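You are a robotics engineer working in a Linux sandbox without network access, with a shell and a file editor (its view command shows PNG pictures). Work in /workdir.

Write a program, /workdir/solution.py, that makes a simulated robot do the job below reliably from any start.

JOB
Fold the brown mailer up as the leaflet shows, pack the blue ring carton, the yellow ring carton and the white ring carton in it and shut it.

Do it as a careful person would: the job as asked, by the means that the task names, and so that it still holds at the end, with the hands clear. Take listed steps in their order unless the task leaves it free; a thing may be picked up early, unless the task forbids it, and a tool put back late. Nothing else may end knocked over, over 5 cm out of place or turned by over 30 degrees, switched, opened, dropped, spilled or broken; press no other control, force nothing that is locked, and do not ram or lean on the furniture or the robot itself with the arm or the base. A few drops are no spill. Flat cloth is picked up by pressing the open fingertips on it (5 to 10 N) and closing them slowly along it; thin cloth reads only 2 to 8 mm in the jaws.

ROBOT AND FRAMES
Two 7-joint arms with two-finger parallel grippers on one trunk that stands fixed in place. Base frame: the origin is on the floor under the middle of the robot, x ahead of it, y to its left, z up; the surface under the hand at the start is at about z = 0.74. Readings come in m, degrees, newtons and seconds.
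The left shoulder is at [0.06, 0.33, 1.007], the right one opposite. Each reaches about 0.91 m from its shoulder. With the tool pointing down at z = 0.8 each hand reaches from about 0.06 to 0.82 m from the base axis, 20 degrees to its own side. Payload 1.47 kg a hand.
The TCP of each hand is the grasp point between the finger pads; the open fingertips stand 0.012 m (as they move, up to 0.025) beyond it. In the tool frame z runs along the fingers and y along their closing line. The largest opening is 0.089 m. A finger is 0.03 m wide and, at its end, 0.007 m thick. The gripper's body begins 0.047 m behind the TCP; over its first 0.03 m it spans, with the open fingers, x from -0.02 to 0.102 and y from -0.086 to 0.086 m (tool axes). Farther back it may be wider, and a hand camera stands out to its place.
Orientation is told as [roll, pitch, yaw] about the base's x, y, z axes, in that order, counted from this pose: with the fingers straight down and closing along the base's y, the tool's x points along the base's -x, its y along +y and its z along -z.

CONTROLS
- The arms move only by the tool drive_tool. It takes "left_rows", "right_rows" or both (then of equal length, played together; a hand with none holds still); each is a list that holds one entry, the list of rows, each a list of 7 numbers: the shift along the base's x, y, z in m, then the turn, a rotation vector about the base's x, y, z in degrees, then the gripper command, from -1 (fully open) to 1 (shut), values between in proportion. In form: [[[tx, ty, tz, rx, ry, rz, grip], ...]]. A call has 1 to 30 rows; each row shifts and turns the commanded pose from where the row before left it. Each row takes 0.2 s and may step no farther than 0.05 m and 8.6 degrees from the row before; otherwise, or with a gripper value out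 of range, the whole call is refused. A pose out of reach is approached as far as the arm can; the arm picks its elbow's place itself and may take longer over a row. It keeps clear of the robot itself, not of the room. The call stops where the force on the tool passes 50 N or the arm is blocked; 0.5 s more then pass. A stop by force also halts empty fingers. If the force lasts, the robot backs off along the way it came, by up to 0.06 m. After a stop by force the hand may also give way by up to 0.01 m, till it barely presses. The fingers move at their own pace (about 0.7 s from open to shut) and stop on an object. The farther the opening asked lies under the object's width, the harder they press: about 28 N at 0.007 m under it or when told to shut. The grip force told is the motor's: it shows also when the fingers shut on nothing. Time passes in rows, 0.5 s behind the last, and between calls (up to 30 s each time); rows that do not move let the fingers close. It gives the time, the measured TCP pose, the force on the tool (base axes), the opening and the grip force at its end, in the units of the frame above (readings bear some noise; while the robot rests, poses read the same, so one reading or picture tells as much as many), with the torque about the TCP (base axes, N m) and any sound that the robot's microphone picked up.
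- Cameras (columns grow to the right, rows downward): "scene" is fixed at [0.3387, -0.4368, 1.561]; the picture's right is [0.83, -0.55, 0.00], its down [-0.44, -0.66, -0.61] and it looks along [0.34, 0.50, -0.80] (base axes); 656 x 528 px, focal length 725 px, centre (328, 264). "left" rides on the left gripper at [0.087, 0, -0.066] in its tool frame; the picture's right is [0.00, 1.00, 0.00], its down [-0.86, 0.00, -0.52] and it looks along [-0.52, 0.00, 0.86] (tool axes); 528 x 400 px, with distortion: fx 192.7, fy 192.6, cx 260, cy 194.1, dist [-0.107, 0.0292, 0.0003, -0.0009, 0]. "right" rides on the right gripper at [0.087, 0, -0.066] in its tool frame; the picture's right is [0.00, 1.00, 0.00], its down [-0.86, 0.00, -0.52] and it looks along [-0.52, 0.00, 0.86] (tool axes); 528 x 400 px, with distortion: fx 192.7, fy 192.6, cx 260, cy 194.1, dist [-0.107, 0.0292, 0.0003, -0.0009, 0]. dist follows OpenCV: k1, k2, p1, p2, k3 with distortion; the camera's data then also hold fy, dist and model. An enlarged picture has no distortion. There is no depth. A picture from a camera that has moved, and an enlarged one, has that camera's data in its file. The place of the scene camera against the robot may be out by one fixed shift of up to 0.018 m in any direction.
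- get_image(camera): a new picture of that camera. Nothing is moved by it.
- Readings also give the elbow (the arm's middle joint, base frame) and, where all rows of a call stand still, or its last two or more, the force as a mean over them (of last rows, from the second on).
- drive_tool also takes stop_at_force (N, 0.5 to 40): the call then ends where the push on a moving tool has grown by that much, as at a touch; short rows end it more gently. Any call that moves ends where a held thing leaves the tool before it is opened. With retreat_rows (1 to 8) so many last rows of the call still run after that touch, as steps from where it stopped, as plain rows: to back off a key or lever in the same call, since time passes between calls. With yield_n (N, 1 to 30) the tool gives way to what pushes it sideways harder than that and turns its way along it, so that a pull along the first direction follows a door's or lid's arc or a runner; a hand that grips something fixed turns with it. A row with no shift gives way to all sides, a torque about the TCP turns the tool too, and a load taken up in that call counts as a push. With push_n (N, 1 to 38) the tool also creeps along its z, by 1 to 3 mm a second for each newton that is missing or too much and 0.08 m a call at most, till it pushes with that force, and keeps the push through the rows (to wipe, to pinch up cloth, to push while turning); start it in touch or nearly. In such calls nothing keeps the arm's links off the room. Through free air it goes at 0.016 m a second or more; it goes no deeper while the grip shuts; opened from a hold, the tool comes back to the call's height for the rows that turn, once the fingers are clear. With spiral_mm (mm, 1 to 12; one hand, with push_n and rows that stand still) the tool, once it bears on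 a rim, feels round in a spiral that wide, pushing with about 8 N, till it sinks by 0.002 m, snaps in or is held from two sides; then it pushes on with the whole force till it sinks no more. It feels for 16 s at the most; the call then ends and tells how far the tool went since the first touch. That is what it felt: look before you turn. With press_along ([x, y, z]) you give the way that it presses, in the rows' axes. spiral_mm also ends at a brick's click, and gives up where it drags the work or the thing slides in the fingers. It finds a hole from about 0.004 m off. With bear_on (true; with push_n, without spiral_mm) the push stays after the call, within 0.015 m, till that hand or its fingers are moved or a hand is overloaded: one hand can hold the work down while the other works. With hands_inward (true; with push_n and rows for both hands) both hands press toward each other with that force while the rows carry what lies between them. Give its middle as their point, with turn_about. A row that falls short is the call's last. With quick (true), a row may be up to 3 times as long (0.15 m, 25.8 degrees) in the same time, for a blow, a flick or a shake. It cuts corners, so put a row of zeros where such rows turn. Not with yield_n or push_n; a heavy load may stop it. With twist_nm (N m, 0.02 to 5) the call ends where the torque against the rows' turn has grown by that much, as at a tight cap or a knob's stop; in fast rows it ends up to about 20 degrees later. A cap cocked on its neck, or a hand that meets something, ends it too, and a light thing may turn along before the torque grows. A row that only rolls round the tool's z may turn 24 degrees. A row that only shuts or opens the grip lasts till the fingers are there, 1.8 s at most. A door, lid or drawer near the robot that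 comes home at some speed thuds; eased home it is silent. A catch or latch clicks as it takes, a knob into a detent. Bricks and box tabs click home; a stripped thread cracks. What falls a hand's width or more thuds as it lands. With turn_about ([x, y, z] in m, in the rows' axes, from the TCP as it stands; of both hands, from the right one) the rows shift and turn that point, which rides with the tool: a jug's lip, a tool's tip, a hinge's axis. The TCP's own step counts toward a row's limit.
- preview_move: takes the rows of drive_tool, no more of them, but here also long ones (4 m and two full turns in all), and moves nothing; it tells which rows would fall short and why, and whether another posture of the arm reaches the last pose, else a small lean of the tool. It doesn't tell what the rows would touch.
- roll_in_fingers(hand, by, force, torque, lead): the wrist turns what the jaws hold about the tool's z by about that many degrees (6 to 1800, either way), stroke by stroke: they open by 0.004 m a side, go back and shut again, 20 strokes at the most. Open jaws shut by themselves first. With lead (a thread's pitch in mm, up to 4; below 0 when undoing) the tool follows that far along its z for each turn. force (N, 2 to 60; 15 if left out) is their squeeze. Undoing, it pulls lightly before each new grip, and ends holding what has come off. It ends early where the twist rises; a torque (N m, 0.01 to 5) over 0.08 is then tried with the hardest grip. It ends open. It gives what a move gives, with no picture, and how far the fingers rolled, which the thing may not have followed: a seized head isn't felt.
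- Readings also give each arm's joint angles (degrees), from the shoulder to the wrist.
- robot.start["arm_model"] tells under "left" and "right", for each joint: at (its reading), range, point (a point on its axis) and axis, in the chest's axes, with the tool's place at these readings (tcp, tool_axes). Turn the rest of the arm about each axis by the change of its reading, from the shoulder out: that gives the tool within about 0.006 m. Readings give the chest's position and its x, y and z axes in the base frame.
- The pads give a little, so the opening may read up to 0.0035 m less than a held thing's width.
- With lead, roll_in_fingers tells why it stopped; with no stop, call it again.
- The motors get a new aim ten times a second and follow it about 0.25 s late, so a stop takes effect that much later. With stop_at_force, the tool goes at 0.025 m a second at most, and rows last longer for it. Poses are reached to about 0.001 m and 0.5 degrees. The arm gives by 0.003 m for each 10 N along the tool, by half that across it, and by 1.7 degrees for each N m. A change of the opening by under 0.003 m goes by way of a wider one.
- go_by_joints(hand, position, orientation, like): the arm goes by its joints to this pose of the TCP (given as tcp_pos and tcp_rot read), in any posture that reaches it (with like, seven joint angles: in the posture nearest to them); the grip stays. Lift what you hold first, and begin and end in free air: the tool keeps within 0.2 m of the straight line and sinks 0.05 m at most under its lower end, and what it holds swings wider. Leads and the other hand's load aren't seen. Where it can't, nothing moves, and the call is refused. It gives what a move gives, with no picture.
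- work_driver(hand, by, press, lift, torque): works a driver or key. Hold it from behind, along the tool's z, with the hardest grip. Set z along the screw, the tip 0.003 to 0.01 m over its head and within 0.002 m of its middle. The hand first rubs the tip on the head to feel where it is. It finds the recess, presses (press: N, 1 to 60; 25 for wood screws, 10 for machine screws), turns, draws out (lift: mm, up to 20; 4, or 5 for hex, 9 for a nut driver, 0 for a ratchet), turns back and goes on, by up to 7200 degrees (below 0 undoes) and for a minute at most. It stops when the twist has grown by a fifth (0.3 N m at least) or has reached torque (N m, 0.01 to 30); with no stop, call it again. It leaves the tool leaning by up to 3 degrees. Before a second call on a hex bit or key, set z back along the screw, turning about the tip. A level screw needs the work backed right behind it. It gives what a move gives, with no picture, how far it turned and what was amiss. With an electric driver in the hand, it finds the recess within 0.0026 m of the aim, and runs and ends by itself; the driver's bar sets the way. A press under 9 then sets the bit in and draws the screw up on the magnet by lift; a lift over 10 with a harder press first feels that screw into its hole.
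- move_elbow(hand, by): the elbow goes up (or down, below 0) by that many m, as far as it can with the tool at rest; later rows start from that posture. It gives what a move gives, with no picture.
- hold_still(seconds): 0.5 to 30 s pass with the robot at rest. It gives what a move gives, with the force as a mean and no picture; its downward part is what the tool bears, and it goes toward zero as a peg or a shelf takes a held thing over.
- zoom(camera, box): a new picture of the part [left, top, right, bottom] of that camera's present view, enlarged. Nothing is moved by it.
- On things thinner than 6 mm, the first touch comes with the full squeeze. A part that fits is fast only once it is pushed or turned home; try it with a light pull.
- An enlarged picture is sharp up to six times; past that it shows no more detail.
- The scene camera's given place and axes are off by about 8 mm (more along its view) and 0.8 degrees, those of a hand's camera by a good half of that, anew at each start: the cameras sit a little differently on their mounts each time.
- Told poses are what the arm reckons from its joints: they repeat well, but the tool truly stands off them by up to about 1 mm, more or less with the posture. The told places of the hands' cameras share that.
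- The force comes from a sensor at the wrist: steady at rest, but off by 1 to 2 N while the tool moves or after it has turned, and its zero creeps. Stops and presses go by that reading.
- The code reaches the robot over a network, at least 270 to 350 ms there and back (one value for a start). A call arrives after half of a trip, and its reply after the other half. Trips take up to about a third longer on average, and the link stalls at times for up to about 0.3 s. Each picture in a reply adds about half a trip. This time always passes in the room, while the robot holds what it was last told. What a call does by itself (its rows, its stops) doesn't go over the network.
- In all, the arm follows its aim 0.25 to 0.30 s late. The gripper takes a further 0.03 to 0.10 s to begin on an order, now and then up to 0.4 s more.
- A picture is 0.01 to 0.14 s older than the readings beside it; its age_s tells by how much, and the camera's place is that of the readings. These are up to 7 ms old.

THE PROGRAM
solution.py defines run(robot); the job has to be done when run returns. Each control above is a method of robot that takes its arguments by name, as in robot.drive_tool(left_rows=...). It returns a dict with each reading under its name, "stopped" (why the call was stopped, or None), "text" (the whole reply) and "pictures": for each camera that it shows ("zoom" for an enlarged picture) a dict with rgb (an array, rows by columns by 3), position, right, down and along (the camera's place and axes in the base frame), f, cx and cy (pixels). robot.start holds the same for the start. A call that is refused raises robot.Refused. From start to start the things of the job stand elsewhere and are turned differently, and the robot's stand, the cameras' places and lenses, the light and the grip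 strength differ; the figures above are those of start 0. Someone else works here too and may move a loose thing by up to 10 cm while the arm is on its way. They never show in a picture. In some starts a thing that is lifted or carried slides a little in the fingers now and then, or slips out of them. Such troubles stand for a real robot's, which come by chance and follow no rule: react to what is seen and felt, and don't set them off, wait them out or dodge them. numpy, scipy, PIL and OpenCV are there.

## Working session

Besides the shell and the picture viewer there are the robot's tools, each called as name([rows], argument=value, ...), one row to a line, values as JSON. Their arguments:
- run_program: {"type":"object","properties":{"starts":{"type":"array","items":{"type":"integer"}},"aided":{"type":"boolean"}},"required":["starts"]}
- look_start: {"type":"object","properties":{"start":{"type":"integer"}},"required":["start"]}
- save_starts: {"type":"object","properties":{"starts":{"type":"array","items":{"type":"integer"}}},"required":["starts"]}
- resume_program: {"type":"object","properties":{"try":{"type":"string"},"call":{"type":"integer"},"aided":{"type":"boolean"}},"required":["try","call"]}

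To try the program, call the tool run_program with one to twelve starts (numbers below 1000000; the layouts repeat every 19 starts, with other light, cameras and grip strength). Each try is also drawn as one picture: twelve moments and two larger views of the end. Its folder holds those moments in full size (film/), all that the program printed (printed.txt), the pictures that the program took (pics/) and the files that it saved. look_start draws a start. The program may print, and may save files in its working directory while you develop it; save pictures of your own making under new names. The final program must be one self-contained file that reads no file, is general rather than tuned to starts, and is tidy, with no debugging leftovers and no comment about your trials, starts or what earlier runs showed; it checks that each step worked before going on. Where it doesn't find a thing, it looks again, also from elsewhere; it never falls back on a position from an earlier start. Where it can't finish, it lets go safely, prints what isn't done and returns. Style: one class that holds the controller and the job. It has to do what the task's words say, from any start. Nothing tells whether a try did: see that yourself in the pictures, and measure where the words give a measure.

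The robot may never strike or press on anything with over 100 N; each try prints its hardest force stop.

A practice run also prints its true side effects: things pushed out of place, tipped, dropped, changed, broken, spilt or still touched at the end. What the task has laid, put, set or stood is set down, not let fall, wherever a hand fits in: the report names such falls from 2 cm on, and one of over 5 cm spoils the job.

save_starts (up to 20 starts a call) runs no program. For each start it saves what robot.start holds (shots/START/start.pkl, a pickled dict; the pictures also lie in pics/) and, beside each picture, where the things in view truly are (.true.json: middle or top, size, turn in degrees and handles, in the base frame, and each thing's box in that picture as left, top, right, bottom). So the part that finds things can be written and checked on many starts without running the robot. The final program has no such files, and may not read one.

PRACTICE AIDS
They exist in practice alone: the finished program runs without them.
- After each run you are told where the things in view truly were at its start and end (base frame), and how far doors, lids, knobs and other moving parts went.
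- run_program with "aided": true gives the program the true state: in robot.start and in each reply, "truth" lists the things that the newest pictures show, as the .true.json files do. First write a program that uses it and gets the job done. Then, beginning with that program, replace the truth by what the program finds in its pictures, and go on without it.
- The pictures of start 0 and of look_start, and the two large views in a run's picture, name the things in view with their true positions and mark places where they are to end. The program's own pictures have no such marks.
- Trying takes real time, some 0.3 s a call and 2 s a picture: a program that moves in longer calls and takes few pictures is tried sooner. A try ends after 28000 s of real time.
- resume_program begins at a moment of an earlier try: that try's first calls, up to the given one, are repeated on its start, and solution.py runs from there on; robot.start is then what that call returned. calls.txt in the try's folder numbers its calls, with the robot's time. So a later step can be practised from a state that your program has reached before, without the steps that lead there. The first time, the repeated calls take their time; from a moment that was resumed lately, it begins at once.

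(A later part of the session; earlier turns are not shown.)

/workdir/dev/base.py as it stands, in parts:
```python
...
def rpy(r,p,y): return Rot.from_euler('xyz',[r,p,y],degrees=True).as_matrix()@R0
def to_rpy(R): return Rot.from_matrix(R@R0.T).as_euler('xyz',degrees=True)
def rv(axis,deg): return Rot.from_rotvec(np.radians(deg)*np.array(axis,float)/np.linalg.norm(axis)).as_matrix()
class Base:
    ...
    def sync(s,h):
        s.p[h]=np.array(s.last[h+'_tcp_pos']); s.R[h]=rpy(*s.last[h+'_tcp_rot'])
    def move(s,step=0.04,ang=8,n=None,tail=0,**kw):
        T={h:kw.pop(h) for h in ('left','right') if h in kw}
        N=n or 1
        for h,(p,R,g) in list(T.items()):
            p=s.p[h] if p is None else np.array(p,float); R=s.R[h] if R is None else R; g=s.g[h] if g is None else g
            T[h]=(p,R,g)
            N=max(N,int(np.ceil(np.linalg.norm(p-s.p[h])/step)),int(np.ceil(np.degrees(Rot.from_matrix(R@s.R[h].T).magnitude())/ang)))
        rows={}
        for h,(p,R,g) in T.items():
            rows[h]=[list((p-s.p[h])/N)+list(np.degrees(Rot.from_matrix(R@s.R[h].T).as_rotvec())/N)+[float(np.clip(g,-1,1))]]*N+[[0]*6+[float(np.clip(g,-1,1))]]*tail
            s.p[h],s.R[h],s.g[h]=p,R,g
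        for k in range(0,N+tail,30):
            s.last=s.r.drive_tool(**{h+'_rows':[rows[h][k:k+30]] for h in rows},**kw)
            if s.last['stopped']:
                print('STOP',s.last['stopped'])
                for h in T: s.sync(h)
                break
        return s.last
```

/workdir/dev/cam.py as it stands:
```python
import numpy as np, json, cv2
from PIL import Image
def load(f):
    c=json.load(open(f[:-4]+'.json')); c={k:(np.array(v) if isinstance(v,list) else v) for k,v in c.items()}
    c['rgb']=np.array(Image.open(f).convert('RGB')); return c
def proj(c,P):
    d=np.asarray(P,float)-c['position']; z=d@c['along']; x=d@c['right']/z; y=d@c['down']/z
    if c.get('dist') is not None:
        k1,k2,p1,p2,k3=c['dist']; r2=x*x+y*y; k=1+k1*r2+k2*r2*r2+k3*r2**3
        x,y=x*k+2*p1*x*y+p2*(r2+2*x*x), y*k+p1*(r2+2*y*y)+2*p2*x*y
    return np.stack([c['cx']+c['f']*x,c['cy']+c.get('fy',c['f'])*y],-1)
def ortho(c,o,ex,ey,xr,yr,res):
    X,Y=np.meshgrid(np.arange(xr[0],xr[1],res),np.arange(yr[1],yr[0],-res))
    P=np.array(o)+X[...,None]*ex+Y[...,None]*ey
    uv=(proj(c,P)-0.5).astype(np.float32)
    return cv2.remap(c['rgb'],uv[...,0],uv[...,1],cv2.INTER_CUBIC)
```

View /workdir/view/o.png

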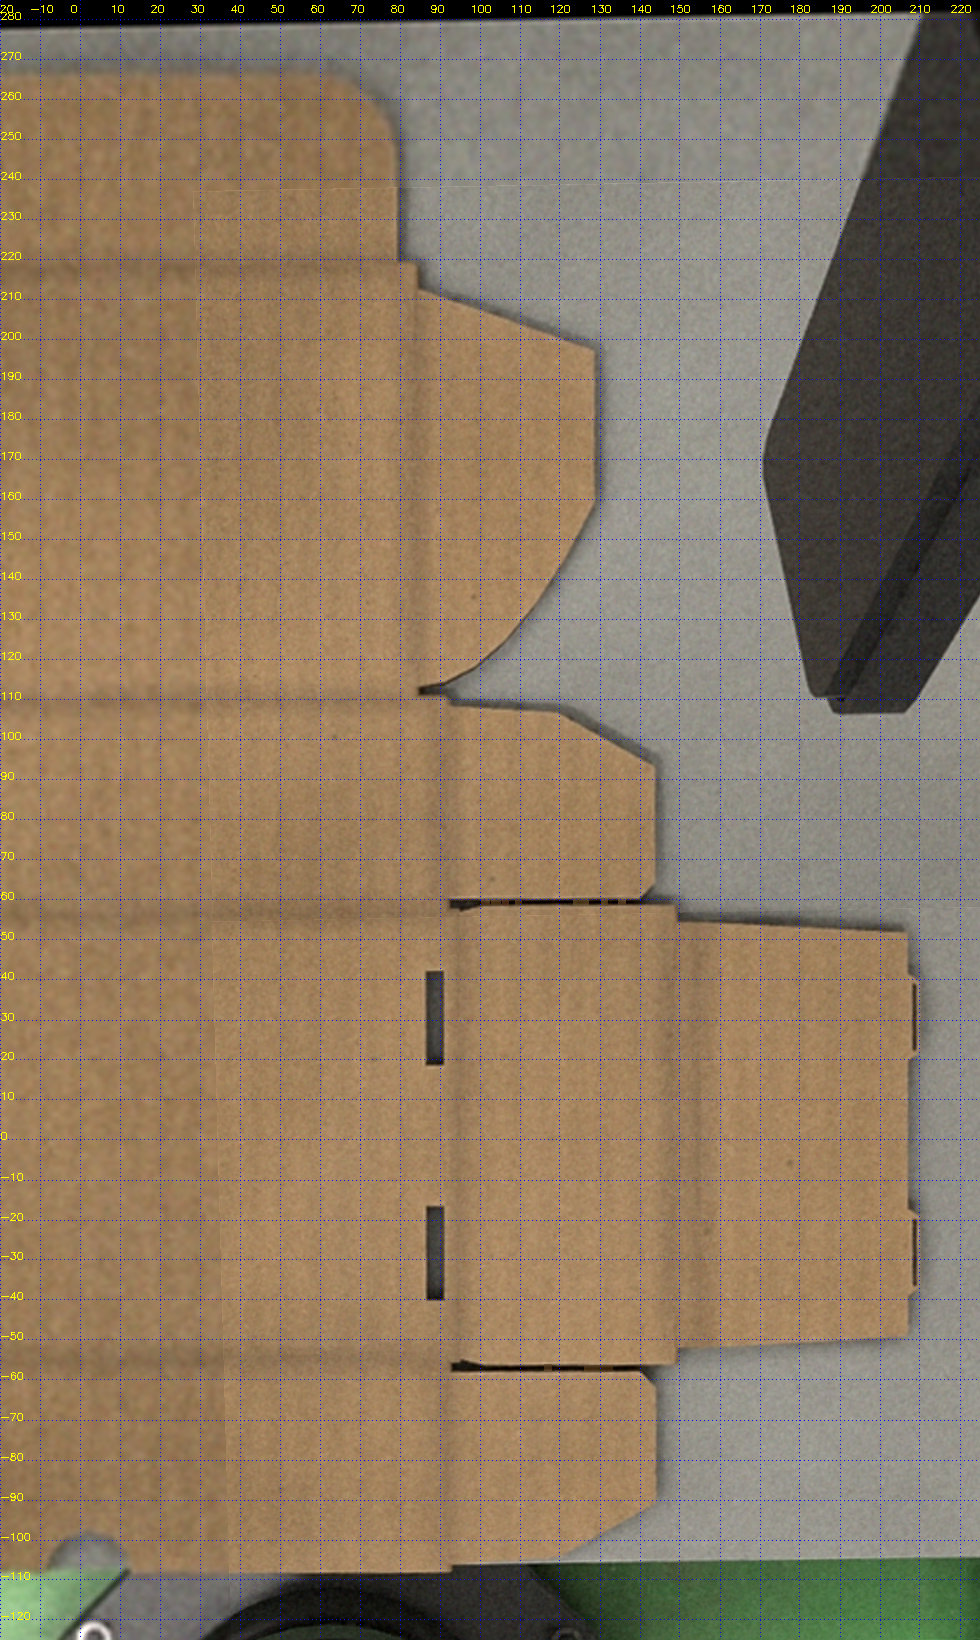

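```bash
cd /workdir; cat dev/base.py > solution.py; sed -n '/^def proj/,/^def ortho/p' dev/cam.py | head -n -1 >> solution.py; cat >> solution.py <<'E'
def run(robot):
    b=Base(robot)
    sc=robot.start['pictures']['scene']
    P=np.array([0.45,0.45,1.12])
    v=P-sc['position']; v/=np.linalg.norm(v)
    z=np.array([0,0,-1.]); z-=v*(z@v); z/=np.linalg.norm(z)
    def frame(x): return np.stack([x,np.cross(z,x),z],1)
    side=np.cross(v,z); side*= -np.sign(side[0])
    out=[]
    for R,g,big in [(frame(side),1,1),(frame(v),1,1),(frame(v),0,0),(frame(v),-1,1)]:
        r=b.move(left=(P+0.03*z,R,g),tail=5)
        print(r['left_tcp_pos'],r['left_tcp_rot'],to_rpy(R),r['left_gripper_width'],r['left_joint angles'])
        for c,w in ([(P-0.06*z,280)] if big else [])+[(P,130)]:
            u=proj(sc,c); u=np.clip(u,[w,w*0.8],[656-w,528-w*0.8])
            zz=robot.zoom(camera='scene',box=[int(u[0]-w),int(u[1]-w*0.8),int(u[0]+w),int(u[1]+w*0.8)])
            out.append((r,zz))
    pickle.dump(out,open('grip.pkl','wb'))
E
python3 - <<'E'
import pickle,sys
sys.path.insert(0,'dev')
from cam import *
sc=pickle.load(open('shots/16/start.pkl','rb'))['pictures']['scene']
print(sc['position'],sc['along'],proj(sc,[[0.45,0.45,1.12],[0.5,0.45,1.05],[0.5,0.4,1.05],[0.5,0.33,1.2]]))
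E
sed -i 's/P=np.array(\[0.45,0.45,1.12\])/P=np.array([0.5,0.42,1.05])/' solution.py
```

```text
[0.3907 0.8258 1.3184] [ 0.1896 -0.8317 -0.5219] [[367.10723576 220.08033832]
 [296.3941771  298.34352943]
 [312.97039679 263.46602223]
 [332.79042273  48.69562372]]
```

run_program(starts=[16], aided=true)

```text
start 16: the program ran to its end; ended at 15 s after 11 calls; force stops 0; side effects: none; picture: runs/004_start16/film.png
truly, at the start (base frame, m): brown mailer middle [0.498, 0.074, 0.741], turned -91.0 degrees; blue ring carton middle [0.582, 0.338, 0.754], turned 153.0 degrees; brown mailer inside top [0.502, 0.074, 0.743], turned -91.0 degrees; yellow ring carton middle [0.723, 0.434, 0.754], turned 169.0 degrees; white ring carton middle [0.572, -0.263, 0.754], turned 160.0 degrees; brown mailer left inner wall middle [0.5, 0.259, 0.741], turned to 0.0 degrees (shut 90.0, open 0.0); brown mailer right inner wall middle [0.495, -0.111, 0.741], turned to 0.0 degrees (shut 90.0, open 0.0); brown mailer left wall top middle [0.5, 0.228, 0.741], turned to 0.0 degrees (shut 90.0, open 0.0); brown mailer right wall top middle [0.496, -0.08, 0.741], turned to 0.0 degrees (shut 90.0, open 0.0); brown mailer left front ear middle [0.416, 0.193, 0.741], turned to -0.0 degrees (shut 90.0, open 0.0); brown mailer right front ear middle [0.412, -0.042, 0.741], turned to -0.0 degrees (shut 90.0, open 0.0); brown mailer right outer wall middle [0.496, -0.049, 0.741], turned to -0.0 degrees (shut 90.0, open 0.0); brown mailer left outer wall middle [0.499, 0.198, 0.741], turned to -0.0 degrees (shut 90.0, open 0.0); brown mailer right back ear middle [0.58, -0.045, 0.741], turned to 0.0 degrees (shut 90.0, open 0.0); brown mailer left back ear middle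 [0.583, 0.191, 0.741], turned to 0.0 degrees (shut 90.0, open 0.0); steel flask middle [0.615, 0.555, 0.807], turned -90.0 degrees
truly, at the end (base frame, m): brown mailer middle [0.498, 0.074, 0.741], turned -91.0 degrees; blue ring carton middle [0.582, 0.338, 0.754], turned 153.0 degrees; brown mailer inside top [0.502, 0.074, 0.743], turned -91.0 degrees; yellow ring carton middle [0.723, 0.434, 0.754], turned 169.0 degrees; white ring carton middle [0.572, -0.263, 0.754], turned 160.0 degrees; steel flask middle [0.615, 0.555, 0.807], turned -90.0 degrees; brown mailer right inner wall middle [0.495, -0.111, 0.741], turned to 0.0 degrees (shut 90.0, open 0.0); brown mailer right wall top middle [0.496, -0.08, 0.741], turned to 0.0 degrees (shut 90.0, open 0.0); brown mailer right front ear middle [0.412, -0.042, 0.741], turned to -0.0 degrees (shut 90.0, open 0.0); brown mailer right outer wall middle [0.496, -0.049, 0.741], turned to -0.0 degrees (shut 90.0, open 0.0); brown mailer left inner wall middle [0.5, 0.259, 0.741], turned to 0.0 degrees (shut 90.0, open 0.0); brown mailer left wall top middle [0.5, 0.228, 0.741], turned to 0.0 degrees (shut 90.0, open 0.0); brown mailer right back ear middle [0.58, -0.045, 0.741], turned to 0.0 degrees (shut 90.0, open 0.0); brown mailer left outer wall middle [0.499, 0.198, 0.741], turned to -0.0 degrees (shut 90.0, open 0.0); brown mailer front wall middle [0.413, 0.075, 0.741], turned to 0.0 degrees (shut 90.0, open 0.0); brown mailer left front ear middle [0.416, 0.193, 0.741], turned to -0.0 degrees (shut 90.0, open 0.0)
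truly, parts that move: brown mailer left inner wall turns from 90 (shut) to 0 (open) degrees: 0 at the start, 0 to 0 on the way, 0 at the end; brown mailer right inner wall turns from 90 (shut) to 0 (open) degrees: 0 at the start, 0 to 0 on the way, 0 at the end; brown mailer left wall top turns from 90 (shut) to 0 (open) degrees: 0 at the start, 0 to 0 on the way, 0 at the end; brown mailer right wall top turns from 90 (shut) to 0 (open) degrees: 0 at the start, 0 to 0 on the way, 0 at the end; brown mailer left front ear turns from 90 (shut) to 0 (open) degrees: -0 at the start, -0 to -0 on the way, -0 at the end; brown mailer right front ear turns from 90 (shut) to 0 (open) degrees: -0 at the start, -0 to -0 on the way, -0 at the end; brown mailer right outer wall turns from 90 (shut) to 0 (open) degrees: -0 at the start, -0 to -0 on the way, -0 at the end; brown mailer left outer wall turns from 90 (shut) to 0 (open) degrees: -0 at the start, -0 to -0 on the way, -0 at the end
[0.4955, 0.4358, 1.0247] [32.3, 0.0, 15.1] [ 3.25643060e+01 -1.27222187e-14  1.50745641e+01] 0.0 [72.1, -1.8, -69.3, 111.4, -32.6, 81.9, -153.6]
[0.4951, 0.4362, 1.0247] [0.0, -32.7, 105.0] [-6.36110936e-15 -3.25643060e+01  1.05074564e+02] 0.0 [66.3, -1.6, -63.5, 111.7, -32.8, 81.7, -63.7]
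[0.4953, 0.4356, 1.0247] [0.0, -32.7, 105.0] [-6.36110936e-15 -3.25643060e+01  1.05074564e+02] 0.0449 [66.2, -1.5, -63.5, 111.6, -32.7, 81.8, -63.7]
[0.4953, 0.4356, 1.0247] [0.0, -32.7, 105.0] [-6.36110936e-15 -3.25643060e+01  1.05074564e+02] 0.0884 [66.2, -1.5, -63.5, 111.6, -32.7, 81.8, -63.7]
```

```bash
cd /workdir; cat > dev/gripview.py <<'E'
import sys,pickle; sys.path.insert(0,'dev')
from cam import *
from base import rpy
out=pickle.load(open('runs/004_start16/grip.pkl','rb'))
def view(i,ax,xr,zr,res,step):
    r,z=out[i]; c=z['pictures']['zoom']; R=rpy(*r['left_tcp_rot'])
    im=ortho(c,r['left_tcp_pos'],R[:,ax],-R[:,2],xr,zr,res)
    im=(255*(im/255.)**0.55).astype(np.uint8)
    for x in range(-300,300,step):
        u=int((x/1000-xr[0])/res)
        if 0<=u<im.shape[1]: im[::4,u]=(0,0,255); cv2.putText(im,str(x),(u-10,12),0,0.35,(255,0,0))
    for v in range(-300,300,step):
        u=int((zr[1]-v/1000)/res)
        if 0<=u<im.shape[0]: im[u,::4]=(0,0,255); cv2.putText(im,str(v),(0,u),0,0.35,(255,0,0))
    return im
a=np.hstack([view(0,0,(-0.1,0.15),(-0.04,0.22),0.0005,20),view(2,1,(-0.125,0.125),(-0.04,0.22),0.0005,20),view(5,1,(-0.125,0.125),(-0.04,0.22),0.0005,20)])
b=np.hstack([view(1,0,(-0.04,0.04),(-0.04,0.07),0.0002,10),view(3,1,(-0.05,0.05),(-0.04,0.07),0.0002,10),view(6,1,(-0.02,0.1),(-0.04,0.07),0.0002,10)])
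w=min(a.shape[1],b.shape[1])
Image.fromarray(np.vstack([a[:,:w],b[:,:w]])).save('view/o.png')
E
python3 dev/gripview.py
```

```text
(no output)
```

View /workdir/view/o.png

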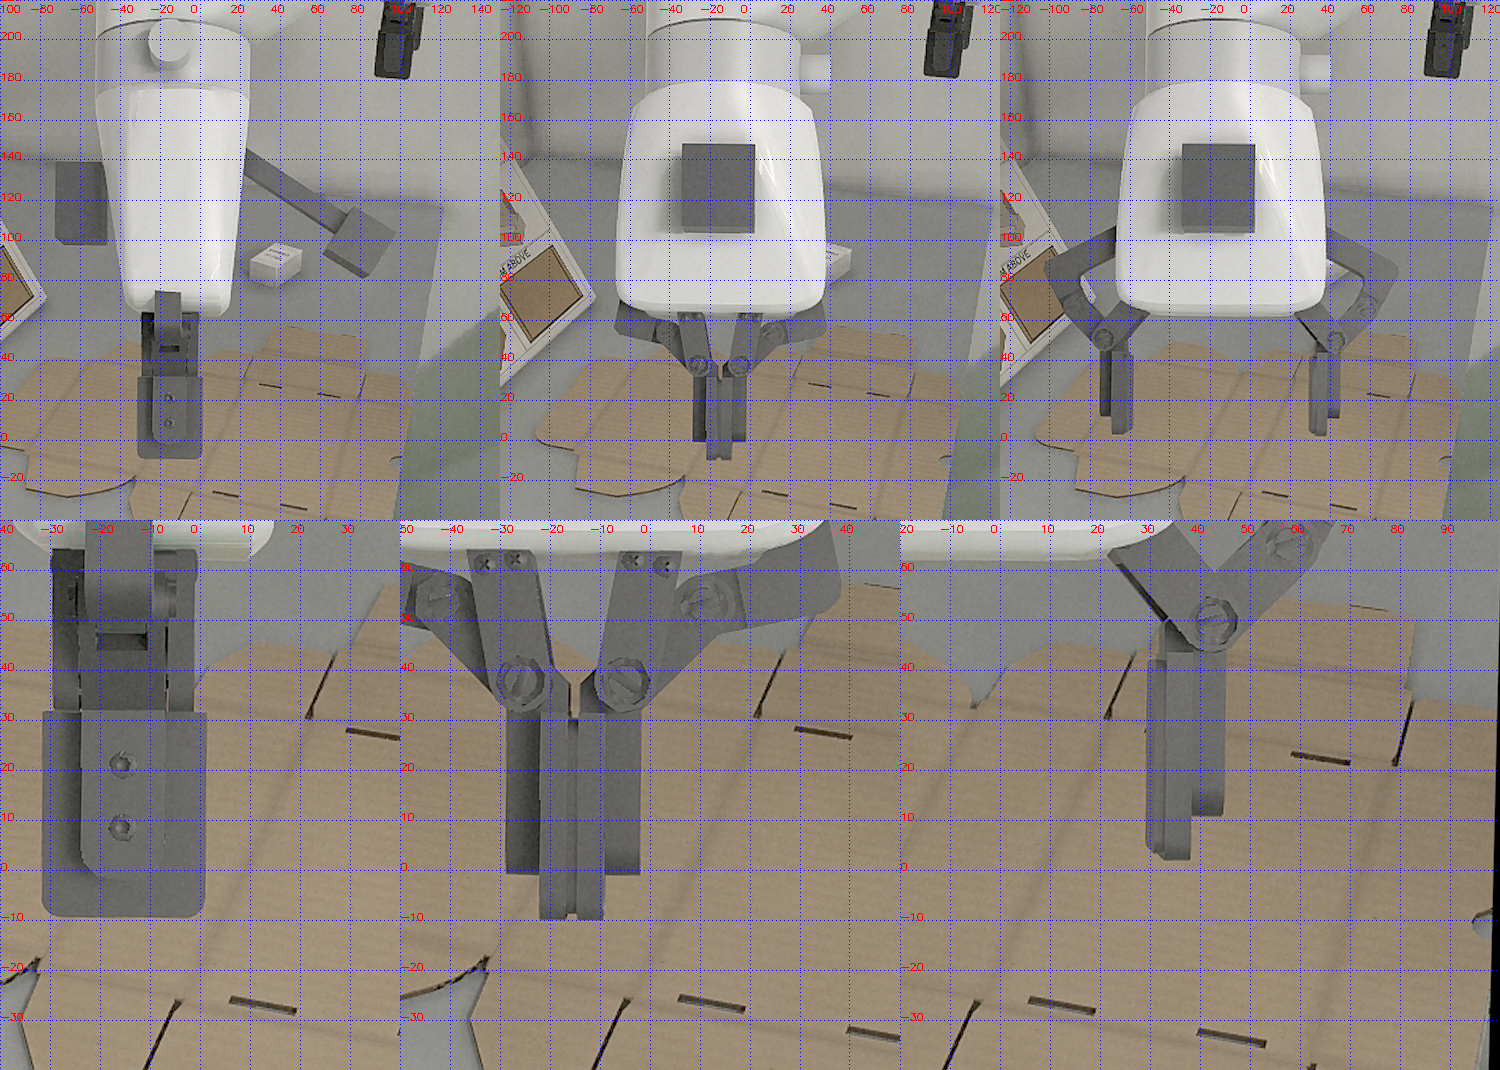

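```bash
cd /workdir; cat > dev/exp.py <<'E'
def tipz(w):
    y=0.035465-(0.0889-w)/2
    return 0.012+np.sqrt(0.055**2-y*y)-0.042039
def grip(w): return 1-2*w/0.089
SH={'front wall':'F','back wall':'B','lid':'lid','tuck flap':'tuck'}
for sd in ('left','right'):
    for a,b_ in (('front ear','fe'),('back ear','be'),('outer wall','o'),('wall top','t'),('inner wall','i'),('lid wing','w')): SH[sd+' '+a]=sd[0].upper()+b_
class Exp(Base):
    def __init__(s,robot):
        super().__init__(robot); s.log=open('log.txt','w'); s.z0=0.74
        s.frame()
    def things(s):
        t=s.last.get('truth') or []
        if isinstance(t,dict): t=t['things']
        return {x['name']:x for x in t}
    def frame(s):
        m=s.things()['brown mailer']; s.o=np.array([m['centre'][0],m['centre'][1],s.z0]); s.M=rv([0,0,1],m['yaw'])
    def pose(s,P,yaw,lean=(0,0),w=0,at=(0,0,0)):
        # P: mailer mm; yaw: tool yaw as if the mailer stood at -90; lean: top of the tool leans toward mailer (X,Y), degrees
        a=np.hypot(*lean); L=rv([-lean[1],lean[0],0],a) if a else np.eye(3)
        R=s.M@L@rpy(0,0,yaw+90)
        off=np.array(at)/1000+[0,0,tipz(w/1000)]
        return (s.o+s.M@np.array(P,float)/1000-R@off,R,grip(w/1000))
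    def tip(s,h):
        R=rpy(*s.last[h+'_tcp_rot']); return (np.array(s.last[h+'_tcp_pos'])+R[:,2]*tipz(s.last[h+'_gripper_width'])-s.o)@s.M*1000
    def say(s,tag):
        T=s.things(); f=lambda v,d=1:'('+' '.join(f'{x:.{d}f}' for x in v)+')'
        t=f"{tag} t{s.last['time_s']:.0f} "
        for h in ('left','right'):
            t+=h[0].upper()+f(s.tip(h))+'f'+f(np.array(s.last[h+'_contact_force'])@s.M)+f"w{s.last[h+'_gripper_width']*1000:.0f} "
        m=T.get('brown mailer')
        if m: t+='M'+f((np.array(m['centre'])-s.o)@s.M*1000,0)+f"{m['yaw']:.0f}/{m['tilt']:.0f} "
        t+=' '.join(f"{v}={T['brown mailer '+k]['now']:.0f}" for k,v in SH.items() if 'brown mailer '+k in T and abs(T['brown mailer '+k]['now'])>0.4)
        if s.last['stopped']: t+=' STOP:'+str(s.last['stopped'])[:50]
        print(t,file=s.log,flush=True)
    def rel(s,h,d,**kw):
        return s.move(**{h:(s.p[h]+s.M@np.array(d,float)/1000,None,None)},**kw)
    def shot(s,P=(0,0,30),w=0.28):
        sc=s.r.start['pictures'].get('scene') if s.r.start.get('pictures') else None
        if sc is None: sc=getattr(s,'sc',None) or s.r.get_image(camera='scene')['pictures']['scene']
        s.sc=sc; P=s.o+s.M@np.array(P)/1000
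        w=min(320,w*sc['f']/np.linalg.norm(P-sc['position'])); u=np.clip(proj(sc,P),[w,w*0.8],[656-w,528-w*0.8])
        s.r.zoom(camera='scene',box=[int(u[0]-w),int(u[1]-w*0.8),int(u[0]+w),int(u[1]+w*0.8)])
E
cat > dev/mk.sh <<'E'
#!/bin/bash
cd /workdir; (cat dev/base.py; sed -n '/^def proj/,/^def ortho/p' dev/cam.py | head -n -1; cat dev/exp.py; cat) > solution.py
E
chmod +x dev/mk.sh; dev/mk.sh <<'E'
def run(robot):
    b=Exp(robot); P=b.pose
    b.move(left=P((-50,10,30),90,(-25,0),at=(-14,0,0)),right=P((222,0,30),0)); b.say('above')
    b.rel('left',(0,0,-35),stop_at_force=5,step=0.003); b.say('touchL'); print(b.last['text'],file=b.log)
    b.rel('left',(0,0,-5),tail=2); b.say('pressL')
    b.rel('right',(0,0,-35),stop_at_force=3,step=0.002); b.say('touchR')
    for k in range(3):
        b.rel('right',(0,0,0.4),tail=2); b.say('up')
    b.move(right=P((222,0,0.6),0),tail=2); b.say('z')
    b.rel('right',(-10,0,0),stop_at_force=3,step=0.001); b.say('edge')
    b.rel('right',(-1,0,0),tail=2); b.say('edge')
    for k in range(5):
        b.rel('right',(0,0,6),step=0.001,push_n=5,press_along=list(b.M@[-1,0,0])); b.sync('right'); b.say('lift')
    print(b.last['text'],file=b.log)
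    b.shot((100,0,0),0.2)
    robot.get_image(camera='right')
E
```

```text
(no output)
```

run_program(starts=[17], aided=true)

```text
start 17: the program ran to its end; ended at 35 s after 17 calls; force stops 0; side effects: mailer is still touched; picture: runs/005_start17/film.png
truly, at the start (base frame, m): brown mailer middle [0.52, -0.053, 0.742], turned -88.0 degrees; blue ring carton middle [0.551, 0.239, 0.754], turned 35.0 degrees; brown mailer inside top [0.524, -0.053, 0.743], turned -88.0 degrees; yellow ring carton middle [0.675, 0.116, 0.754], turned 172.0 degrees; white ring carton middle [0.726, -0.304, 0.754], turned 83.0 degrees; brown mailer right front ear middle [0.441, -0.174, 0.741], turned to 0.0 degrees (shut 90.0, open 0.0); brown mailer left inner wall middle [0.513, 0.131, 0.742], turned to 0.0 degrees (shut 90.0, open 0.0); brown mailer left wall top middle [0.514, 0.101, 0.742], turned to 0.0 degrees (shut 90.0, open 0.0); brown mailer left front ear middle [0.432, 0.061, 0.742], turned to 0.0 degrees (shut 90.0, open 0.0); brown mailer left outer wall middle [0.515, 0.07, 0.742], turned to 0.0 degrees (shut 90.0, open 0.0); brown mailer right wall top middle [0.526, -0.208, 0.742], turned to 0.0 degrees (shut 90.0, open 0.0); brown mailer right inner wall middle [0.527, -0.238, 0.742], turned to 0.0 degrees (shut 90.0, open 0.0); brown mailer right outer wall middle [0.524, -0.177, 0.742], turned to 0.0 degrees (shut 90.0, open 0.0); brown mailer front wall middle [0.435, -0.057, 0.741], turned to 0.0 degrees (shut 90.0, open 0.0); brown mailer left back ear middle [0.599, 0.067, 0.742], turned to 0.0 degrees (shut 90.0, open 0.0); brown mailer right back ear middle [0.608, -0.168, 0.742], turned to 0.0 degrees (shut 90.0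, open 0.0)
truly, at the end (base frame, m): brown mailer middle [0.523, -0.045, 0.741], turned -89.0 degrees; blue ring carton middle [0.551, 0.239, 0.754], turned 35.0 degrees; brown mailer inside top [0.527, -0.045, 0.743], turned -89.0 degrees; yellow ring carton middle [0.675, 0.12, 0.754], turned 177.0 degrees; white ring carton middle [0.726, -0.304, 0.754], turned 83.0 degrees; brown mailer right wall top middle [0.527, -0.199, 0.742], turned to 0.2 degrees (shut 90.0, open 0.0); brown mailer right outer wall middle [0.526, -0.169, 0.742], turned to 0.2 degrees (shut 90.0, open 0.0); brown mailer right inner wall middle [0.527, -0.23, 0.742], turned to 0.1 degrees (shut 90.0, open 0.0); brown mailer left outer wall middle [0.521, 0.078, 0.742], turned to 0.0 degrees (shut 90.0, open 0.0); brown mailer back wall middle [0.608, -0.043, 0.742], turned to 0.0 degrees (shut 90.0, open 0.0); brown mailer front wall middle [0.439, -0.047, 0.742], turned to 0.0 degrees (shut 90.0, open 0.0); brown mailer right front ear middle [0.442, -0.165, 0.742], turned to -0.0 degrees (shut 90.0, open 0.0); brown mailer right back ear middle [0.609, -0.161, 0.742], turned to 0.0 degrees (shut 90.0, open 0.0); brown mailer left back ear middle [0.605, 0.074, 0.742], turned to 0.0 degrees (shut 90.0, open 0.0); brown mailer left wall top middle [0.52, 0.109, 0.742], turned to -0.0 degrees (shut 90.0, open 0.0); brown mailer left front ear middle [0.437, 0.071, 0.742], turned to 0.0 degrees (shut 90.0, open 0.0)
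truly, parts that move: brown mailer right front ear turns from 90 (shut) to 0 (open) degrees: 0 at the start, 0 to 0 on the way, -0 at the end; brown mailer left inner wall turns from 90 (shut) to 0 (open) degrees: 0 at the start, 0 to 0 on the way, -0 at the end; brown mailer left wall top turns from 90 (shut) to 0 (open) degrees: 0 at the start, 0 to 0 on the way, -0 at the end; brown mailer left front ear turns from 90 (shut) to 0 (open) degrees: 0 at the start, 0 to 0 on the way, 0 at the end; brown mailer left outer wall turns from 90 (shut) to 0 (open) degrees: 0 at the start, 0 to 0 on the way, 0 at the end; brown mailer right wall top turns from 90 (shut) to 0 (open) degrees: 0 at the start, 0 to 0.2 on the way, 0.2 at the end; brown mailer right inner wall turns from 90 (shut) to 0 (open) degrees: 0 at the start, 0 to 0.1 on the way, 0.1 at the end; brown mailer right outer wall turns from 90 (shut) to 0 (open) degrees: 0 at the start, 0 to 0.2 on the way, 0.2 at the end
STOP stopped in row 12 (left hand): the force on the tool changed by as much as was asked; the commanded pose now lies on the row's line, as far along as the tool got
STOP stopped in row 18 (right hand): the force on the tool changed by as much as was asked; the commanded pose now lies on the row's line, as far along as the tool got
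```

```bash
cd /workdir; d=$(ls -d runs/* | tail -1); cat $d/log.txt | grep -v -E '^(left|right)_|^chest|^time_s'
```

```text
above t3 L(-37.4 9.4 34.9)f(-0.6 -0.4 0.0)w0 R(220.8 0.7 30.2)f(0.0 0.8 -0.3)w0 M(0 0 2)-88/0 
touchL t6 L(-36.9 9.9 9.4)f(-0.1 -0.1 0.6)w0 R(221.3 0.3 30.1)f(-0.1 0.4 -0.1)w0 M(1 1 2)-88/0  STOP:stopped in row 12 (left hand): the force on the to
left joints allow a turn about the tool's z of: [150.0, -280.0]
stopped in row 12 (left hand): the force on the tool changed by as much as was asked; the commanded pose now lies on the row's line, as far along as the tool got
pressL t8 L(-36.9 9.9 9.1)f(-1.0 -2.4 7.8)w0 R(221.3 0.2 30.2)f(0.0 0.4 -0.2)w0 M(1 1 1)-88/0 
touchR t12 L(-37.0 9.9 9.4)f(-0.1 -0.1 0.8)w0 R(220.6 0.0 0.1)f(-0.0 -0.4 0.2)w0 M(1 1 1)-88/0  STOP:stopped in row 18 (right hand): the force on the t
up t14 L(-37.0 9.9 9.4)f(-0.2 -0.3 0.8)w0 R(220.6 0.1 0.1)f(-0.1 -0.2 0.1)w0 M(1 1 1)-88/0 
up t15 L(-36.9 9.9 9.4)f(-0.0 -0.3 0.9)w0 R(221.7 0.5 1.2)f(0.1 -0.3 0.0)w0 M(1 1 1)-88/0 
up t17 L(-36.9 9.9 9.4)f(-0.1 -0.4 0.8)w0 R(221.6 0.5 1.2)f(0.3 -0.3 0.1)w0 M(1 1 1)-88/0 
z t18 L(-36.9 9.9 9.4)f(-0.0 -0.4 0.8)w0 R(223.0 -0.3 0.2)f(-0.2 -0.4 0.2)w0 M(1 1 1)-88/0 
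edge t21 L(-36.9 9.9 9.4)f(-0.0 -0.2 1.0)w0 R(213.2 0.4 0.3)f(0.8 -0.1 0.1)w0 M(-4 2 1)-88/0 
edge t23 L(-37.0 10.0 9.4)f(-0.2 0.0 0.8)w0 R(211.9 0.7 0.1)f(0.9 -0.1 0.2)w0 M(-5 2 1)-88/0 
lift t25 L(-36.9 9.9 9.4)f(-0.3 -0.2 1.0)w0 R(202.2 -0.0 6.8)f(0.2 -0.2 0.2)w0 M(-8 3 1)-89/0 
lift t27 L(-36.9 10.0 9.4)f(0.1 -0.2 1.0)w0 R(186.2 0.3 13.0)f(0.1 -0.1 0.3)w0 M(-8 3 1)-89/0 
lift t30 L(-36.9 9.9 9.4)f(-0.0 -0.4 1.1)w0 R(171.6 0.6 18.9)f(0.1 -0.0 0.2)w0 M(-8 3 1)-89/0 
lift t32 L(-36.9 9.9 9.4)f(0.1 -0.4 1.1)w0 R(156.0 1.0 25.7)f(0.1 0.1 0.0)w0 M(-8 3 1)-89/0 
lift t34 L(-36.9 10.0 9.4)f(-0.0 -0.5 0.9)w0 R(140.9 0.3 31.8)f(0.1 -0.0 0.1)w0 M(-8 3 1)-89/0 
right joints allow a turn about the tool's z of: [330.0, -50.0]
```

```bash
cd /workdir; sed -i "s/                print('STOP',s.last\['stopped'\])/                pass/" dev/base.py; dev/mk.sh <<'E'
def run(robot):
    b=Exp(robot); P=b.pose
    b.move(left=P((-50,10,8),90,(-25,0),at=(-14,0,0)),right=P((220,0,10),0)); b.say('above')
    b.move(left=(None,None,None),n=8,push_n=20,press_along=[0,0,-1],bear_on=True); b.say('pressL'); print(b.last['text'],file=b.log)
    b.rel('right',(0,0,-15),stop_at_force=3,step=0.002); b.say('touchR')
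    b.rel('right',(-15,0,0),stop_at_force=4,step=0.001); b.say('edge')
    for k in range(5):
        b.rel('right',(0,0,6),step=0.001,push_n=5,press_along=list(b.M@[-1,0,0])); b.sync('right'); b.say('lift')
    print(b.last['text'],file=b.log)
    b.shot((100,0,0),0.2)
    robot.get_image(camera='right')
E
cat > dev/log.sh <<'E'
#!/bin/bash
cd /workdir; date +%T; d=$(ls -d runs/* | tail -1); echo $d; cat $d/log.txt | grep -v -E '^(left|right)_|^chest|^time_s|joints allow'
E
chmod +x dev/log.sh
```

```text
(no output)
```

run_program(starts=[16], aided=true)

```text
start 16: the program ran to its end; ended at 22 s after 11 calls; force stops 0; side effects: mailer is still touched; picture: runs/006_start16/film.png
truly, at the start (base frame, m): brown mailer middle [0.498, 0.074, 0.741], turned -91.0 degrees; blue ring carton middle [0.582, 0.338, 0.754], turned 153.0 degrees; brown mailer inside top [0.502, 0.074, 0.743], turned -91.0 degrees; yellow ring carton middle [0.723, 0.434, 0.754], turned 169.0 degrees; white ring carton middle [0.572, -0.263, 0.754], turned 160.0 degrees; brown mailer left inner wall middle [0.5, 0.259, 0.741], turned to 0.0 degrees (shut 90.0, open 0.0); brown mailer right inner wall middle [0.495, -0.111, 0.741], turned to 0.0 degrees (shut 90.0, open 0.0); brown mailer left wall top middle [0.5, 0.228, 0.741], turned to 0.0 degrees (shut 90.0, open 0.0); brown mailer right wall top middle [0.496, -0.08, 0.741], turned to 0.0 degrees (shut 90.0, open 0.0); brown mailer left front ear middle [0.416, 0.193, 0.741], turned to -0.0 degrees (shut 90.0, open 0.0); brown mailer right front ear middle [0.412, -0.042, 0.741], turned to -0.0 degrees (shut 90.0, open 0.0); brown mailer right outer wall middle [0.496, -0.049, 0.741], turned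 to -0.0 degrees (shut 90.0, open 0.0); brown mailer left outer wall middle [0.499, 0.198, 0.741], turned to -0.0 degrees (shut 90.0, open 0.0); brown mailer right back ear middle [0.58, -0.045, 0.741], turned to 0.0 degrees (shut 90.0, open 0.0); brown mailer left back ear middle [0.583, 0.191, 0.741], turned to 0.0 degrees (shut 90.0, open 0.0); steel flask middle [0.615, 0.555, 0.807], turned -90.0 degrees
truly, at the end (base frame, m): brown mailer middle [0.499, 0.074, 0.741], turned -91.0 degrees; blue ring carton middle [0.582, 0.338, 0.754], turned 153.0 degrees; brown mailer inside top [0.503, 0.073, 0.743], turned -91.0 degrees; yellow ring carton middle [0.723, 0.434, 0.754], turned 169.0 degrees; white ring carton middle [0.572, -0.263, 0.754], turned 160.0 degrees; brown mailer right wall top middle [0.497, -0.081, 0.742], turned to -0.0 degrees (shut 90.0, open 0.0); brown mailer right outer wall middle [0.497, -0.05, 0.741], turned to 0.0 degrees (shut 90.0, open 0.0); brown mailer right inner wall middle [0.496, -0.111, 0.742], turned to -0.0 degrees (shut 90.0, open 0.0); brown mailer left outer wall middle [0.501, 0.197, 0.742], turned to 0.0 degrees (shut 90.0, open 0.0); brown mailer back wall middle [0.584, 0.072, 0.741], turned to 0.0 degrees (shut 90.0, open 0.0); brown mailer right front ear middle [0.413, -0.043, 0.742], turned to -0.0 degrees (shut 90.0, open 0.0); brown mailer right back ear middle [0.581, -0.045, 0.742], turned to 0.0 degrees (shut 90.0, open 0.0); brown mailer left back ear middle [0.584, 0.19, 0.742], turned to 0.0 degrees (shut 90.0, open 0.0); brown mailer front wall middle [0.414, 0.075, 0.742], turned to 0.0 degrees (shut 90.0, open 0.0); brown mailer left wall top middle [0.501, 0.228, 0.742], turned to -0.0 degrees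 (shut 90.0, open 0.0); brown mailer left front ear middle [0.417, 0.192, 0.742], turned to 0.0 degrees (shut 90.0, open 0.0)
truly, parts that move: brown mailer left inner wall turns from 90 (shut) to 0 (open) degrees: 0 at the start, 0 to 0 on the way, 0 at the end; brown mailer right inner wall turns from 90 (shut) to 0 (open) degrees: 0 at the start, 0 to 0 on the way, -0 at the end; brown mailer left wall top turns from 90 (shut) to 0 (open) degrees: 0 at the start, 0 to 0 on the way, -0 at the end; brown mailer right wall top turns from 90 (shut) to 0 (open) degrees: 0 at the start, 0 to 0 on the way, -0 at the end; brown mailer left front ear turns from 90 (shut) to 0 (open) degrees: -0 at the start, -0 to -0 on the way, 0 at the end; brown mailer right front ear turns from 90 (shut) to 0 (open) degrees: -0 at the start, -0 to -0 on the way, -0 at the end; brown mailer right outer wall turns from 90 (shut) to 0 (open) degrees: -0 at the start, -0 to -0 on the way, 0 at the end; brown mailer left outer wall turns from 90 (shut) to 0 (open) degrees: -0 at the start, -0 to -0 on the way, 0 at the end
```

```bash
/workdir/dev/log.sh
```

```text
03:34:50
runs/006_start16
above t3 L(-37.7 9.7 13.4)f(-1.7 2.0 0.6)w0 R(220.0 -0.3 9.3)f(-0.2 -0.4 0.4)w0 M(0 0 1)-91/0 
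pressL t6 L(-37.0 10.3 8.7)f(-5.0 -4.4 18.5)w0 R(219.7 -1.0 9.9)f(0.1 -0.1 0.0)w0 M(0 0 1)-91/0 
touchR t8 L(-36.9 10.4 8.7)f(-5.1 -3.5 19.6)w0 R(220.0 -0.7 0.1)f(-0.1 -0.0 0.3)w0 M(-0 1 1)-91/0  STOP:stopped in row 7 (right hand): the force on the to
edge t10 L(-36.8 10.4 8.7)f(-4.9 -3.2 19.4)w0 R(217.9 -0.7 0.5)f(0.2 0.1 0.0)w0 M(-0 1 1)-91/0  STOP:stopped in row 5 (right hand): the force on the to
lift t12 L(-36.8 10.5 8.7)f(-5.1 -3.1 19.6)w0 R(206.2 -0.7 6.3)f(0.2 -0.4 -0.3)w0 M(-0 1 1)-91/0 
lift t14 L(-36.8 10.5 8.7)f(-4.9 -3.0 19.8)w0 R(190.7 -0.3 13.0)f(0.1 0.1 0.1)w0 M(-0 1 1)-91/0 
lift t16 L(-36.7 10.7 8.7)f(-4.6 -2.9 19.5)w0 R(175.2 -0.9 18.8)f(0.1 0.1 -0.1)w0 M(-0 1 1)-91/0 
lift t19 L(-36.7 10.7 8.7)f(-4.9 -2.9 19.5)w0 R(160.0 -0.8 25.9)f(0.1 0.0 -0.1)w0 M(-0 1 1)-91/0 
lift t21 L(-36.7 10.8 8.7)f(-4.4 -3.0 19.3)w0 R(144.8 -0.5 31.5)f(0.1 0.0 -0.3)w0 M(-0 1 1)-91/0 
```

```bash
cd /workdir; cat >> dev/base.py <<'E'
    def path(s,**kw):
        T={h:kw.pop(h) for h in ('left','right') if h in kw}
        N=max(len(v) for v in T.values()); rows={}
        for h,W in T.items():
            rows[h]=[]
            for p,R,g in list(W)+[W[-1]]*(N-len(W)):
                rows[h].append(list(p-s.p[h])+list(np.degrees(Rot.from_matrix(R@s.R[h].T).as_rotvec()))+[float(np.clip(g,-1,1))])
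                s.p[h],s.R[h],s.g[h]=p,R,g
        for k in range(0,N,30):
            s.last=s.r.drive_tool(**{h+'_rows':[rows[h][k:k+30]] for h in rows},**kw)
            if s.last['stopped']:
                for h in T: s.sync(h)
                break
        return s.last
E
dev/mk.sh <<'E'
def run(robot):
    b=Exp(robot); P=b.pose
    b.move(left=P((-50,10,8),90,(-25,0),at=(-14,0,0)),right=P((240,0,10),0)); b.say('above')
    b.move(left=(None,None,None),n=8,push_n=20,press_along=[0,0,-1],bear_on=True); b.say('pressL')
    for k in range(8):
        b.rel('right',(-1,0,0)); print(b.tip('right').round(1),end=' ',file=b.log)
    for k in range(8):
        b.rel('right',(10*(-1)**k,0,0)); print(b.tip('right').round(1),end=' ',file=b.log)
    b.rel('right',(0,0,-14),step=0.003,tail=2); b.say('press')
    b.rel('right',(0,0,0),tail=2); b.say('zero')
    b.rel('right',(0,0,0),tail=2); b.say('zero')
    b.rel('right',(0,0,14),tail=2); b.say('up14')
    b.sync('right')
    b.move(right=P((222,0,5),0))
    b.rel('right',(0,0,-15),stop_at_force=3,step=0.002); b.say('touchR')
    b.rel('right',(-15,0,0),stop_at_force=4,step=0.001); b.say('edge')
    x0=b.tip('right')[0]; L=x0-6.5-95.8-3
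    W=[P((x0-3,0,0.3),0)]*3+[P((95.8+6.5+np.sqrt(L*L-z*z),0,0.3+z),0) for z in [1,2,4,6,8,11,14,17,20,24,28,32]]
    b.path(right=W+W[-1:]*2); b.say('lift')
    b.shot((100,0,0),0.2)
    robot.get_image(camera='right')
    b.rel('right',(0,0,0),tail=2); b.say('zero')
    b.rel('right',(15,0,0),tail=2); b.say('off')
E
```

```text
(no output)
```

run_program(starts=[16], aided=true)

```text
start 16: the program ran to its end; ended at 42 s after 30 calls; force stops 0; side effects: mailer is still touched; picture: runs/007_start16/film.png
truly, at the start (base frame, m): brown mailer middle [0.498, 0.074, 0.741], turned -91.0 degrees; blue ring carton middle [0.582, 0.338, 0.754], turned 153.0 degrees; brown mailer inside top [0.502, 0.074, 0.743], turned -91.0 degrees; yellow ring carton middle [0.723, 0.434, 0.754], turned 169.0 degrees; white ring carton middle [0.572, -0.263, 0.754], turned 160.0 degrees; brown mailer left inner wall middle [0.5, 0.259, 0.741], turned to 0.0 degrees (shut 90.0, open 0.0); brown mailer right inner wall middle [0.495, -0.111, 0.741], turned to 0.0 degrees (shut 90.0, open 0.0); brown mailer left wall top middle [0.5, 0.228, 0.741], turned to 0.0 degrees (shut 90.0, open 0.0); brown mailer right wall top middle [0.496, -0.08, 0.741], turned to 0.0 degrees (shut 90.0, open 0.0); brown mailer left front ear middle [0.416, 0.193, 0.741], turned to -0.0 degrees (shut 90.0, open 0.0); brown mailer right front ear middle [0.412, -0.042, 0.741], turned to -0.0 degrees (shut 90.0, open 0.0); brown mailer right outer wall middle [0.496, -0.049, 0.741], turned to -0.0 degrees (shut 90.0, open 0.0); brown mailer left outer wall middle [0.499, 0.198, 0.741], turned to -0.0 degrees (shut 90.0, open 0.0); brown mailer right back ear middle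 [0.58, -0.045, 0.741], turned to 0.0 degrees (shut 90.0, open 0.0); brown mailer left back ear middle [0.583, 0.191, 0.741], turned to 0.0 degrees (shut 90.0, open 0.0); steel flask middle [0.615, 0.555, 0.807], turned -90.0 degrees
truly, at the end (base frame, m): brown mailer middle [0.5, 0.073, 0.741], turned -91.0 degrees; blue ring carton middle [0.582, 0.338, 0.754], turned 153.0 degrees; brown mailer inside top [0.504, 0.073, 0.743], turned -91.0 degrees; yellow ring carton middle [0.723, 0.434, 0.754], turned 169.0 degrees; white ring carton middle [0.572, -0.263, 0.754], turned 160.0 degrees; brown mailer right inner wall middle [0.497, -0.111, 0.742], turned to 0.2 degrees (shut 90.0, open 0.0); brown mailer left outer wall middle [0.502, 0.197, 0.741], turned to 0.0 degrees (shut 90.0, open 0.0); brown mailer right wall top middle [0.497, -0.081, 0.742], turned to -0.1 degrees (shut 90.0, open 0.0); brown mailer back wall middle [0.585, 0.072, 0.741], turned to 0.0 degrees (shut 90.0, open 0.0); brown mailer left back ear middle [0.585, 0.19, 0.742], turned to 0.0 degrees (shut 90.0, open 0.0); brown mailer front wall middle [0.415, 0.075, 0.742], turned to 0.1 degrees (shut 90.0, open 0.0); brown mailer left wall top middle [0.502, 0.228, 0.742], turned to -0.0 degrees (shut 90.0, open 0.0); brown mailer right outer wall middle [0.498, -0.05, 0.742], turned to 0.1 degrees (shut 90.0, open 0.0); brown mailer left front ear middle [0.418, 0.192, 0.742], turned to 0.0 degrees (shut 90.0, open 0.0); brown mailer left inner wall middle [0.503, 0.258, 0.742], turned to -0.0 degrees (shut 90.0, open 0.0); brown mailer right front ear middle [0.414, -0.043, 0.742], turned to -0.0 degrees (shut 90.0, open 0.0)
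truly, parts that move: brown mailer left inner wall turns from 90 (shut) to 0 (open) degrees: 0 at the start, 0 to 0 on the way, -0 at the end; brown mailer right inner wall turns from 90 (shut) to 0 (open) degrees: 0 at the start, 0 to 0.2 on the way, 0.2 at the end; brown mailer left wall top turns from 90 (shut) to 0 (open) degrees: 0 at the start, 0 to 0 on the way, -0 at the end; brown mailer right wall top turns from 90 (shut) to 0 (open) degrees: 0 at the start, -0.1 to 0 on the way, -0.1 at the end; brown mailer left front ear turns from 90 (shut) to 0 (open) degrees: -0 at the start, -0 to -0 on the way, 0 at the end; brown mailer right front ear turns from 90 (shut) to 0 (open) degrees: -0 at the start, -0 to -0 on the way, -0 at the end; brown mailer right outer wall turns from 90 (shut) to 0 (open) degrees: -0 at the start, -0 to 0.1 on the way, 0.1 at the end; brown mailer left outer wall turns from 90 (shut) to 0 (open) degrees: -0 at the start, -0 to -0 on the way, 0 at the end
```

```bash
/workdir/dev/log.sh
```

```text
03:37:08
runs/007_start16
above t3 L(-36.7 9.9 13.7)f(-1.7 2.0 0.6)w0 R(240.9 0.1 8.7)f(0.0 -0.1 0.1)w0 M(0 0 1)-91/0 
pressL t6 L(-35.9 11.1 8.7)f(-3.6 -3.1 20.1)w0 R(240.8 -0.3 9.2)f(0.1 -0.1 0.1)w0 M(-0 1 1)-91/0 
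[239.4   0.    9.7] [ 2.383e+02 -1.000e-01  1.000e+01] [237.4  -0.4  10.4] [2.363e+02 1.000e-01 9.300e+00] [235.2  -0.8   9.9] [233.9  -0.6  10.1] [234.   -0.5  10.1] [233.   -0.6  10. ] [242.3  -0.4   9.7] [232.2  -0.4   9.9] [242.2  -0.6   9.4] [232.7  -0.5   9.7] [241.8  -0.8  10.2] [232.6  -0.6   9.4] [242.6  -0.7  10. ] [232.6  -0.6   9. ] press t25 L(-35.8 11.5 8.7)f(-2.9 -2.1 19.0)w0 R(232.2 -0.5 -0.0)f(2.3 -4.1 10.8)w0 M(1 1 1)-91/0 
zero t26 L(-35.8 11.5 8.7)f(-2.8 -1.9 19.0)w0 R(232.2 -0.5 -0.0)f(2.2 -4.1 10.8)w0 M(1 2 1)-91/0 
zero t28 L(-35.8 11.6 8.7)f(-2.7 -1.9 19.0)w0 R(232.2 -0.5 -0.0)f(2.2 -4.2 10.9)w0 M(1 2 1)-91/0 
up14 t29 L(-35.8 11.6 8.7)f(-2.8 -2.0 19.3)w0 R(232.4 -0.7 9.5)f(0.1 0.0 0.1)w0 M(1 2 1)-91/0 
touchR t32 L(-35.9 11.7 8.7)f(-2.8 -2.1 19.6)w0 R(221.9 0.5 0.1)f(0.0 -0.2 0.0)w0 M(1 2 1)-91/0  STOP:stopped in row 5 (right hand): the force on the to
edge t34 L(-35.9 11.7 8.7)f(-2.9 -2.4 19.5)w0 R(218.8 0.0 0.3)f(-0.0 0.1 0.0)w0 M(1 2 1)-91/0  STOP:stopped in row 5 (right hand): the force on the to
lift t38 L(-35.9 11.8 8.7)f(-2.8 -1.9 19.7)w0 R(211.0 0.1 32.8)f(0.0 -0.3 0.1)w0 M(1 2 1)-91/0 
zero t41 L(-35.9 11.8 8.7)f(-3.2 -2.1 19.5)w0 R(211.6 -0.0 32.3)f(-0.1 -0.1 0.0)w0 M(1 2 1)-91/0 
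off t42 L(-35.9 11.8 8.7)f(-2.7 -2.1 19.8)w0 R(226.8 0.1 31.7)f(0.0 0.0 0.0)w0 M(1 2 1)-91/0 
```

```bash
cd /workdir; sed -i "s/for h in ('left','right'):\n            t+=/XX/" dev/exp.py; python3 - <<'E'
s=open('/workdir/dev/exp.py').read()
s=s.replace("def say(s,tag):","def say(s,tag,hs=('left','right')):").replace("""        for h in ('left','right'):
            t+=""","""        for h in hs:
            t+=""").replace("str(s.last['stopped'])[:50]","str(s.last['stopped']).replace('the force on the tool changed by as much as was asked','touch').split(';')[0][11:120]")
open('/workdir/dev/exp.py','w').write(s)
E
dev/mk.sh <<'E'
def run(robot):
    b=Exp(robot); P=b.pose; R=['right']
    b.move(left=P((-50,10,8),90,(-25,0),at=(-14,0,0)),right=P((240,0,10),0)); b.say('above')
    b.move(left=(None,None,None),n=8,push_n=25,press_along=[0,0,-1],bear_on=True); b.say('pressL')
    for name,yaw,lean,w,at in [('back0',0,0,0,(0,6.5,0)),('back8',0,8,0,(0,6.5,0)),('pad5',0,5,89,(0,-44.5,0)),('pad12',0,12,89,(0,-44.5,0)),('side',-90,0,0,(16,0,0))]:
        Q=lambda x,z:P((x,0,z),yaw,(lean,0),w,at)
        b.move(right=Q(220,8),tail=4)
        b.rel('right',(0,0,-15),stop_at_force=3,step=0.002)
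        z=(b.p['right']-Q(220,0)[0])[2]*1000
        print(name,'z',round(z,1),file=b.log); z+=0.2
        for x in (213,211,209,207):
            b.move(right=Q(x,z),tail=2); b.say(f'x{x}',R)
        L=207-95.8
        for d in (1,2,4,8,14,20):
            b.move(right=Q(95.8+np.sqrt(L*L-d*d),z+d),step=0.002,tail=2); b.say(f'z{d}',R)
        b.rel('right',(20,0,0),tail=2); b.say('off',R)
E
```

```text
(no output)
```

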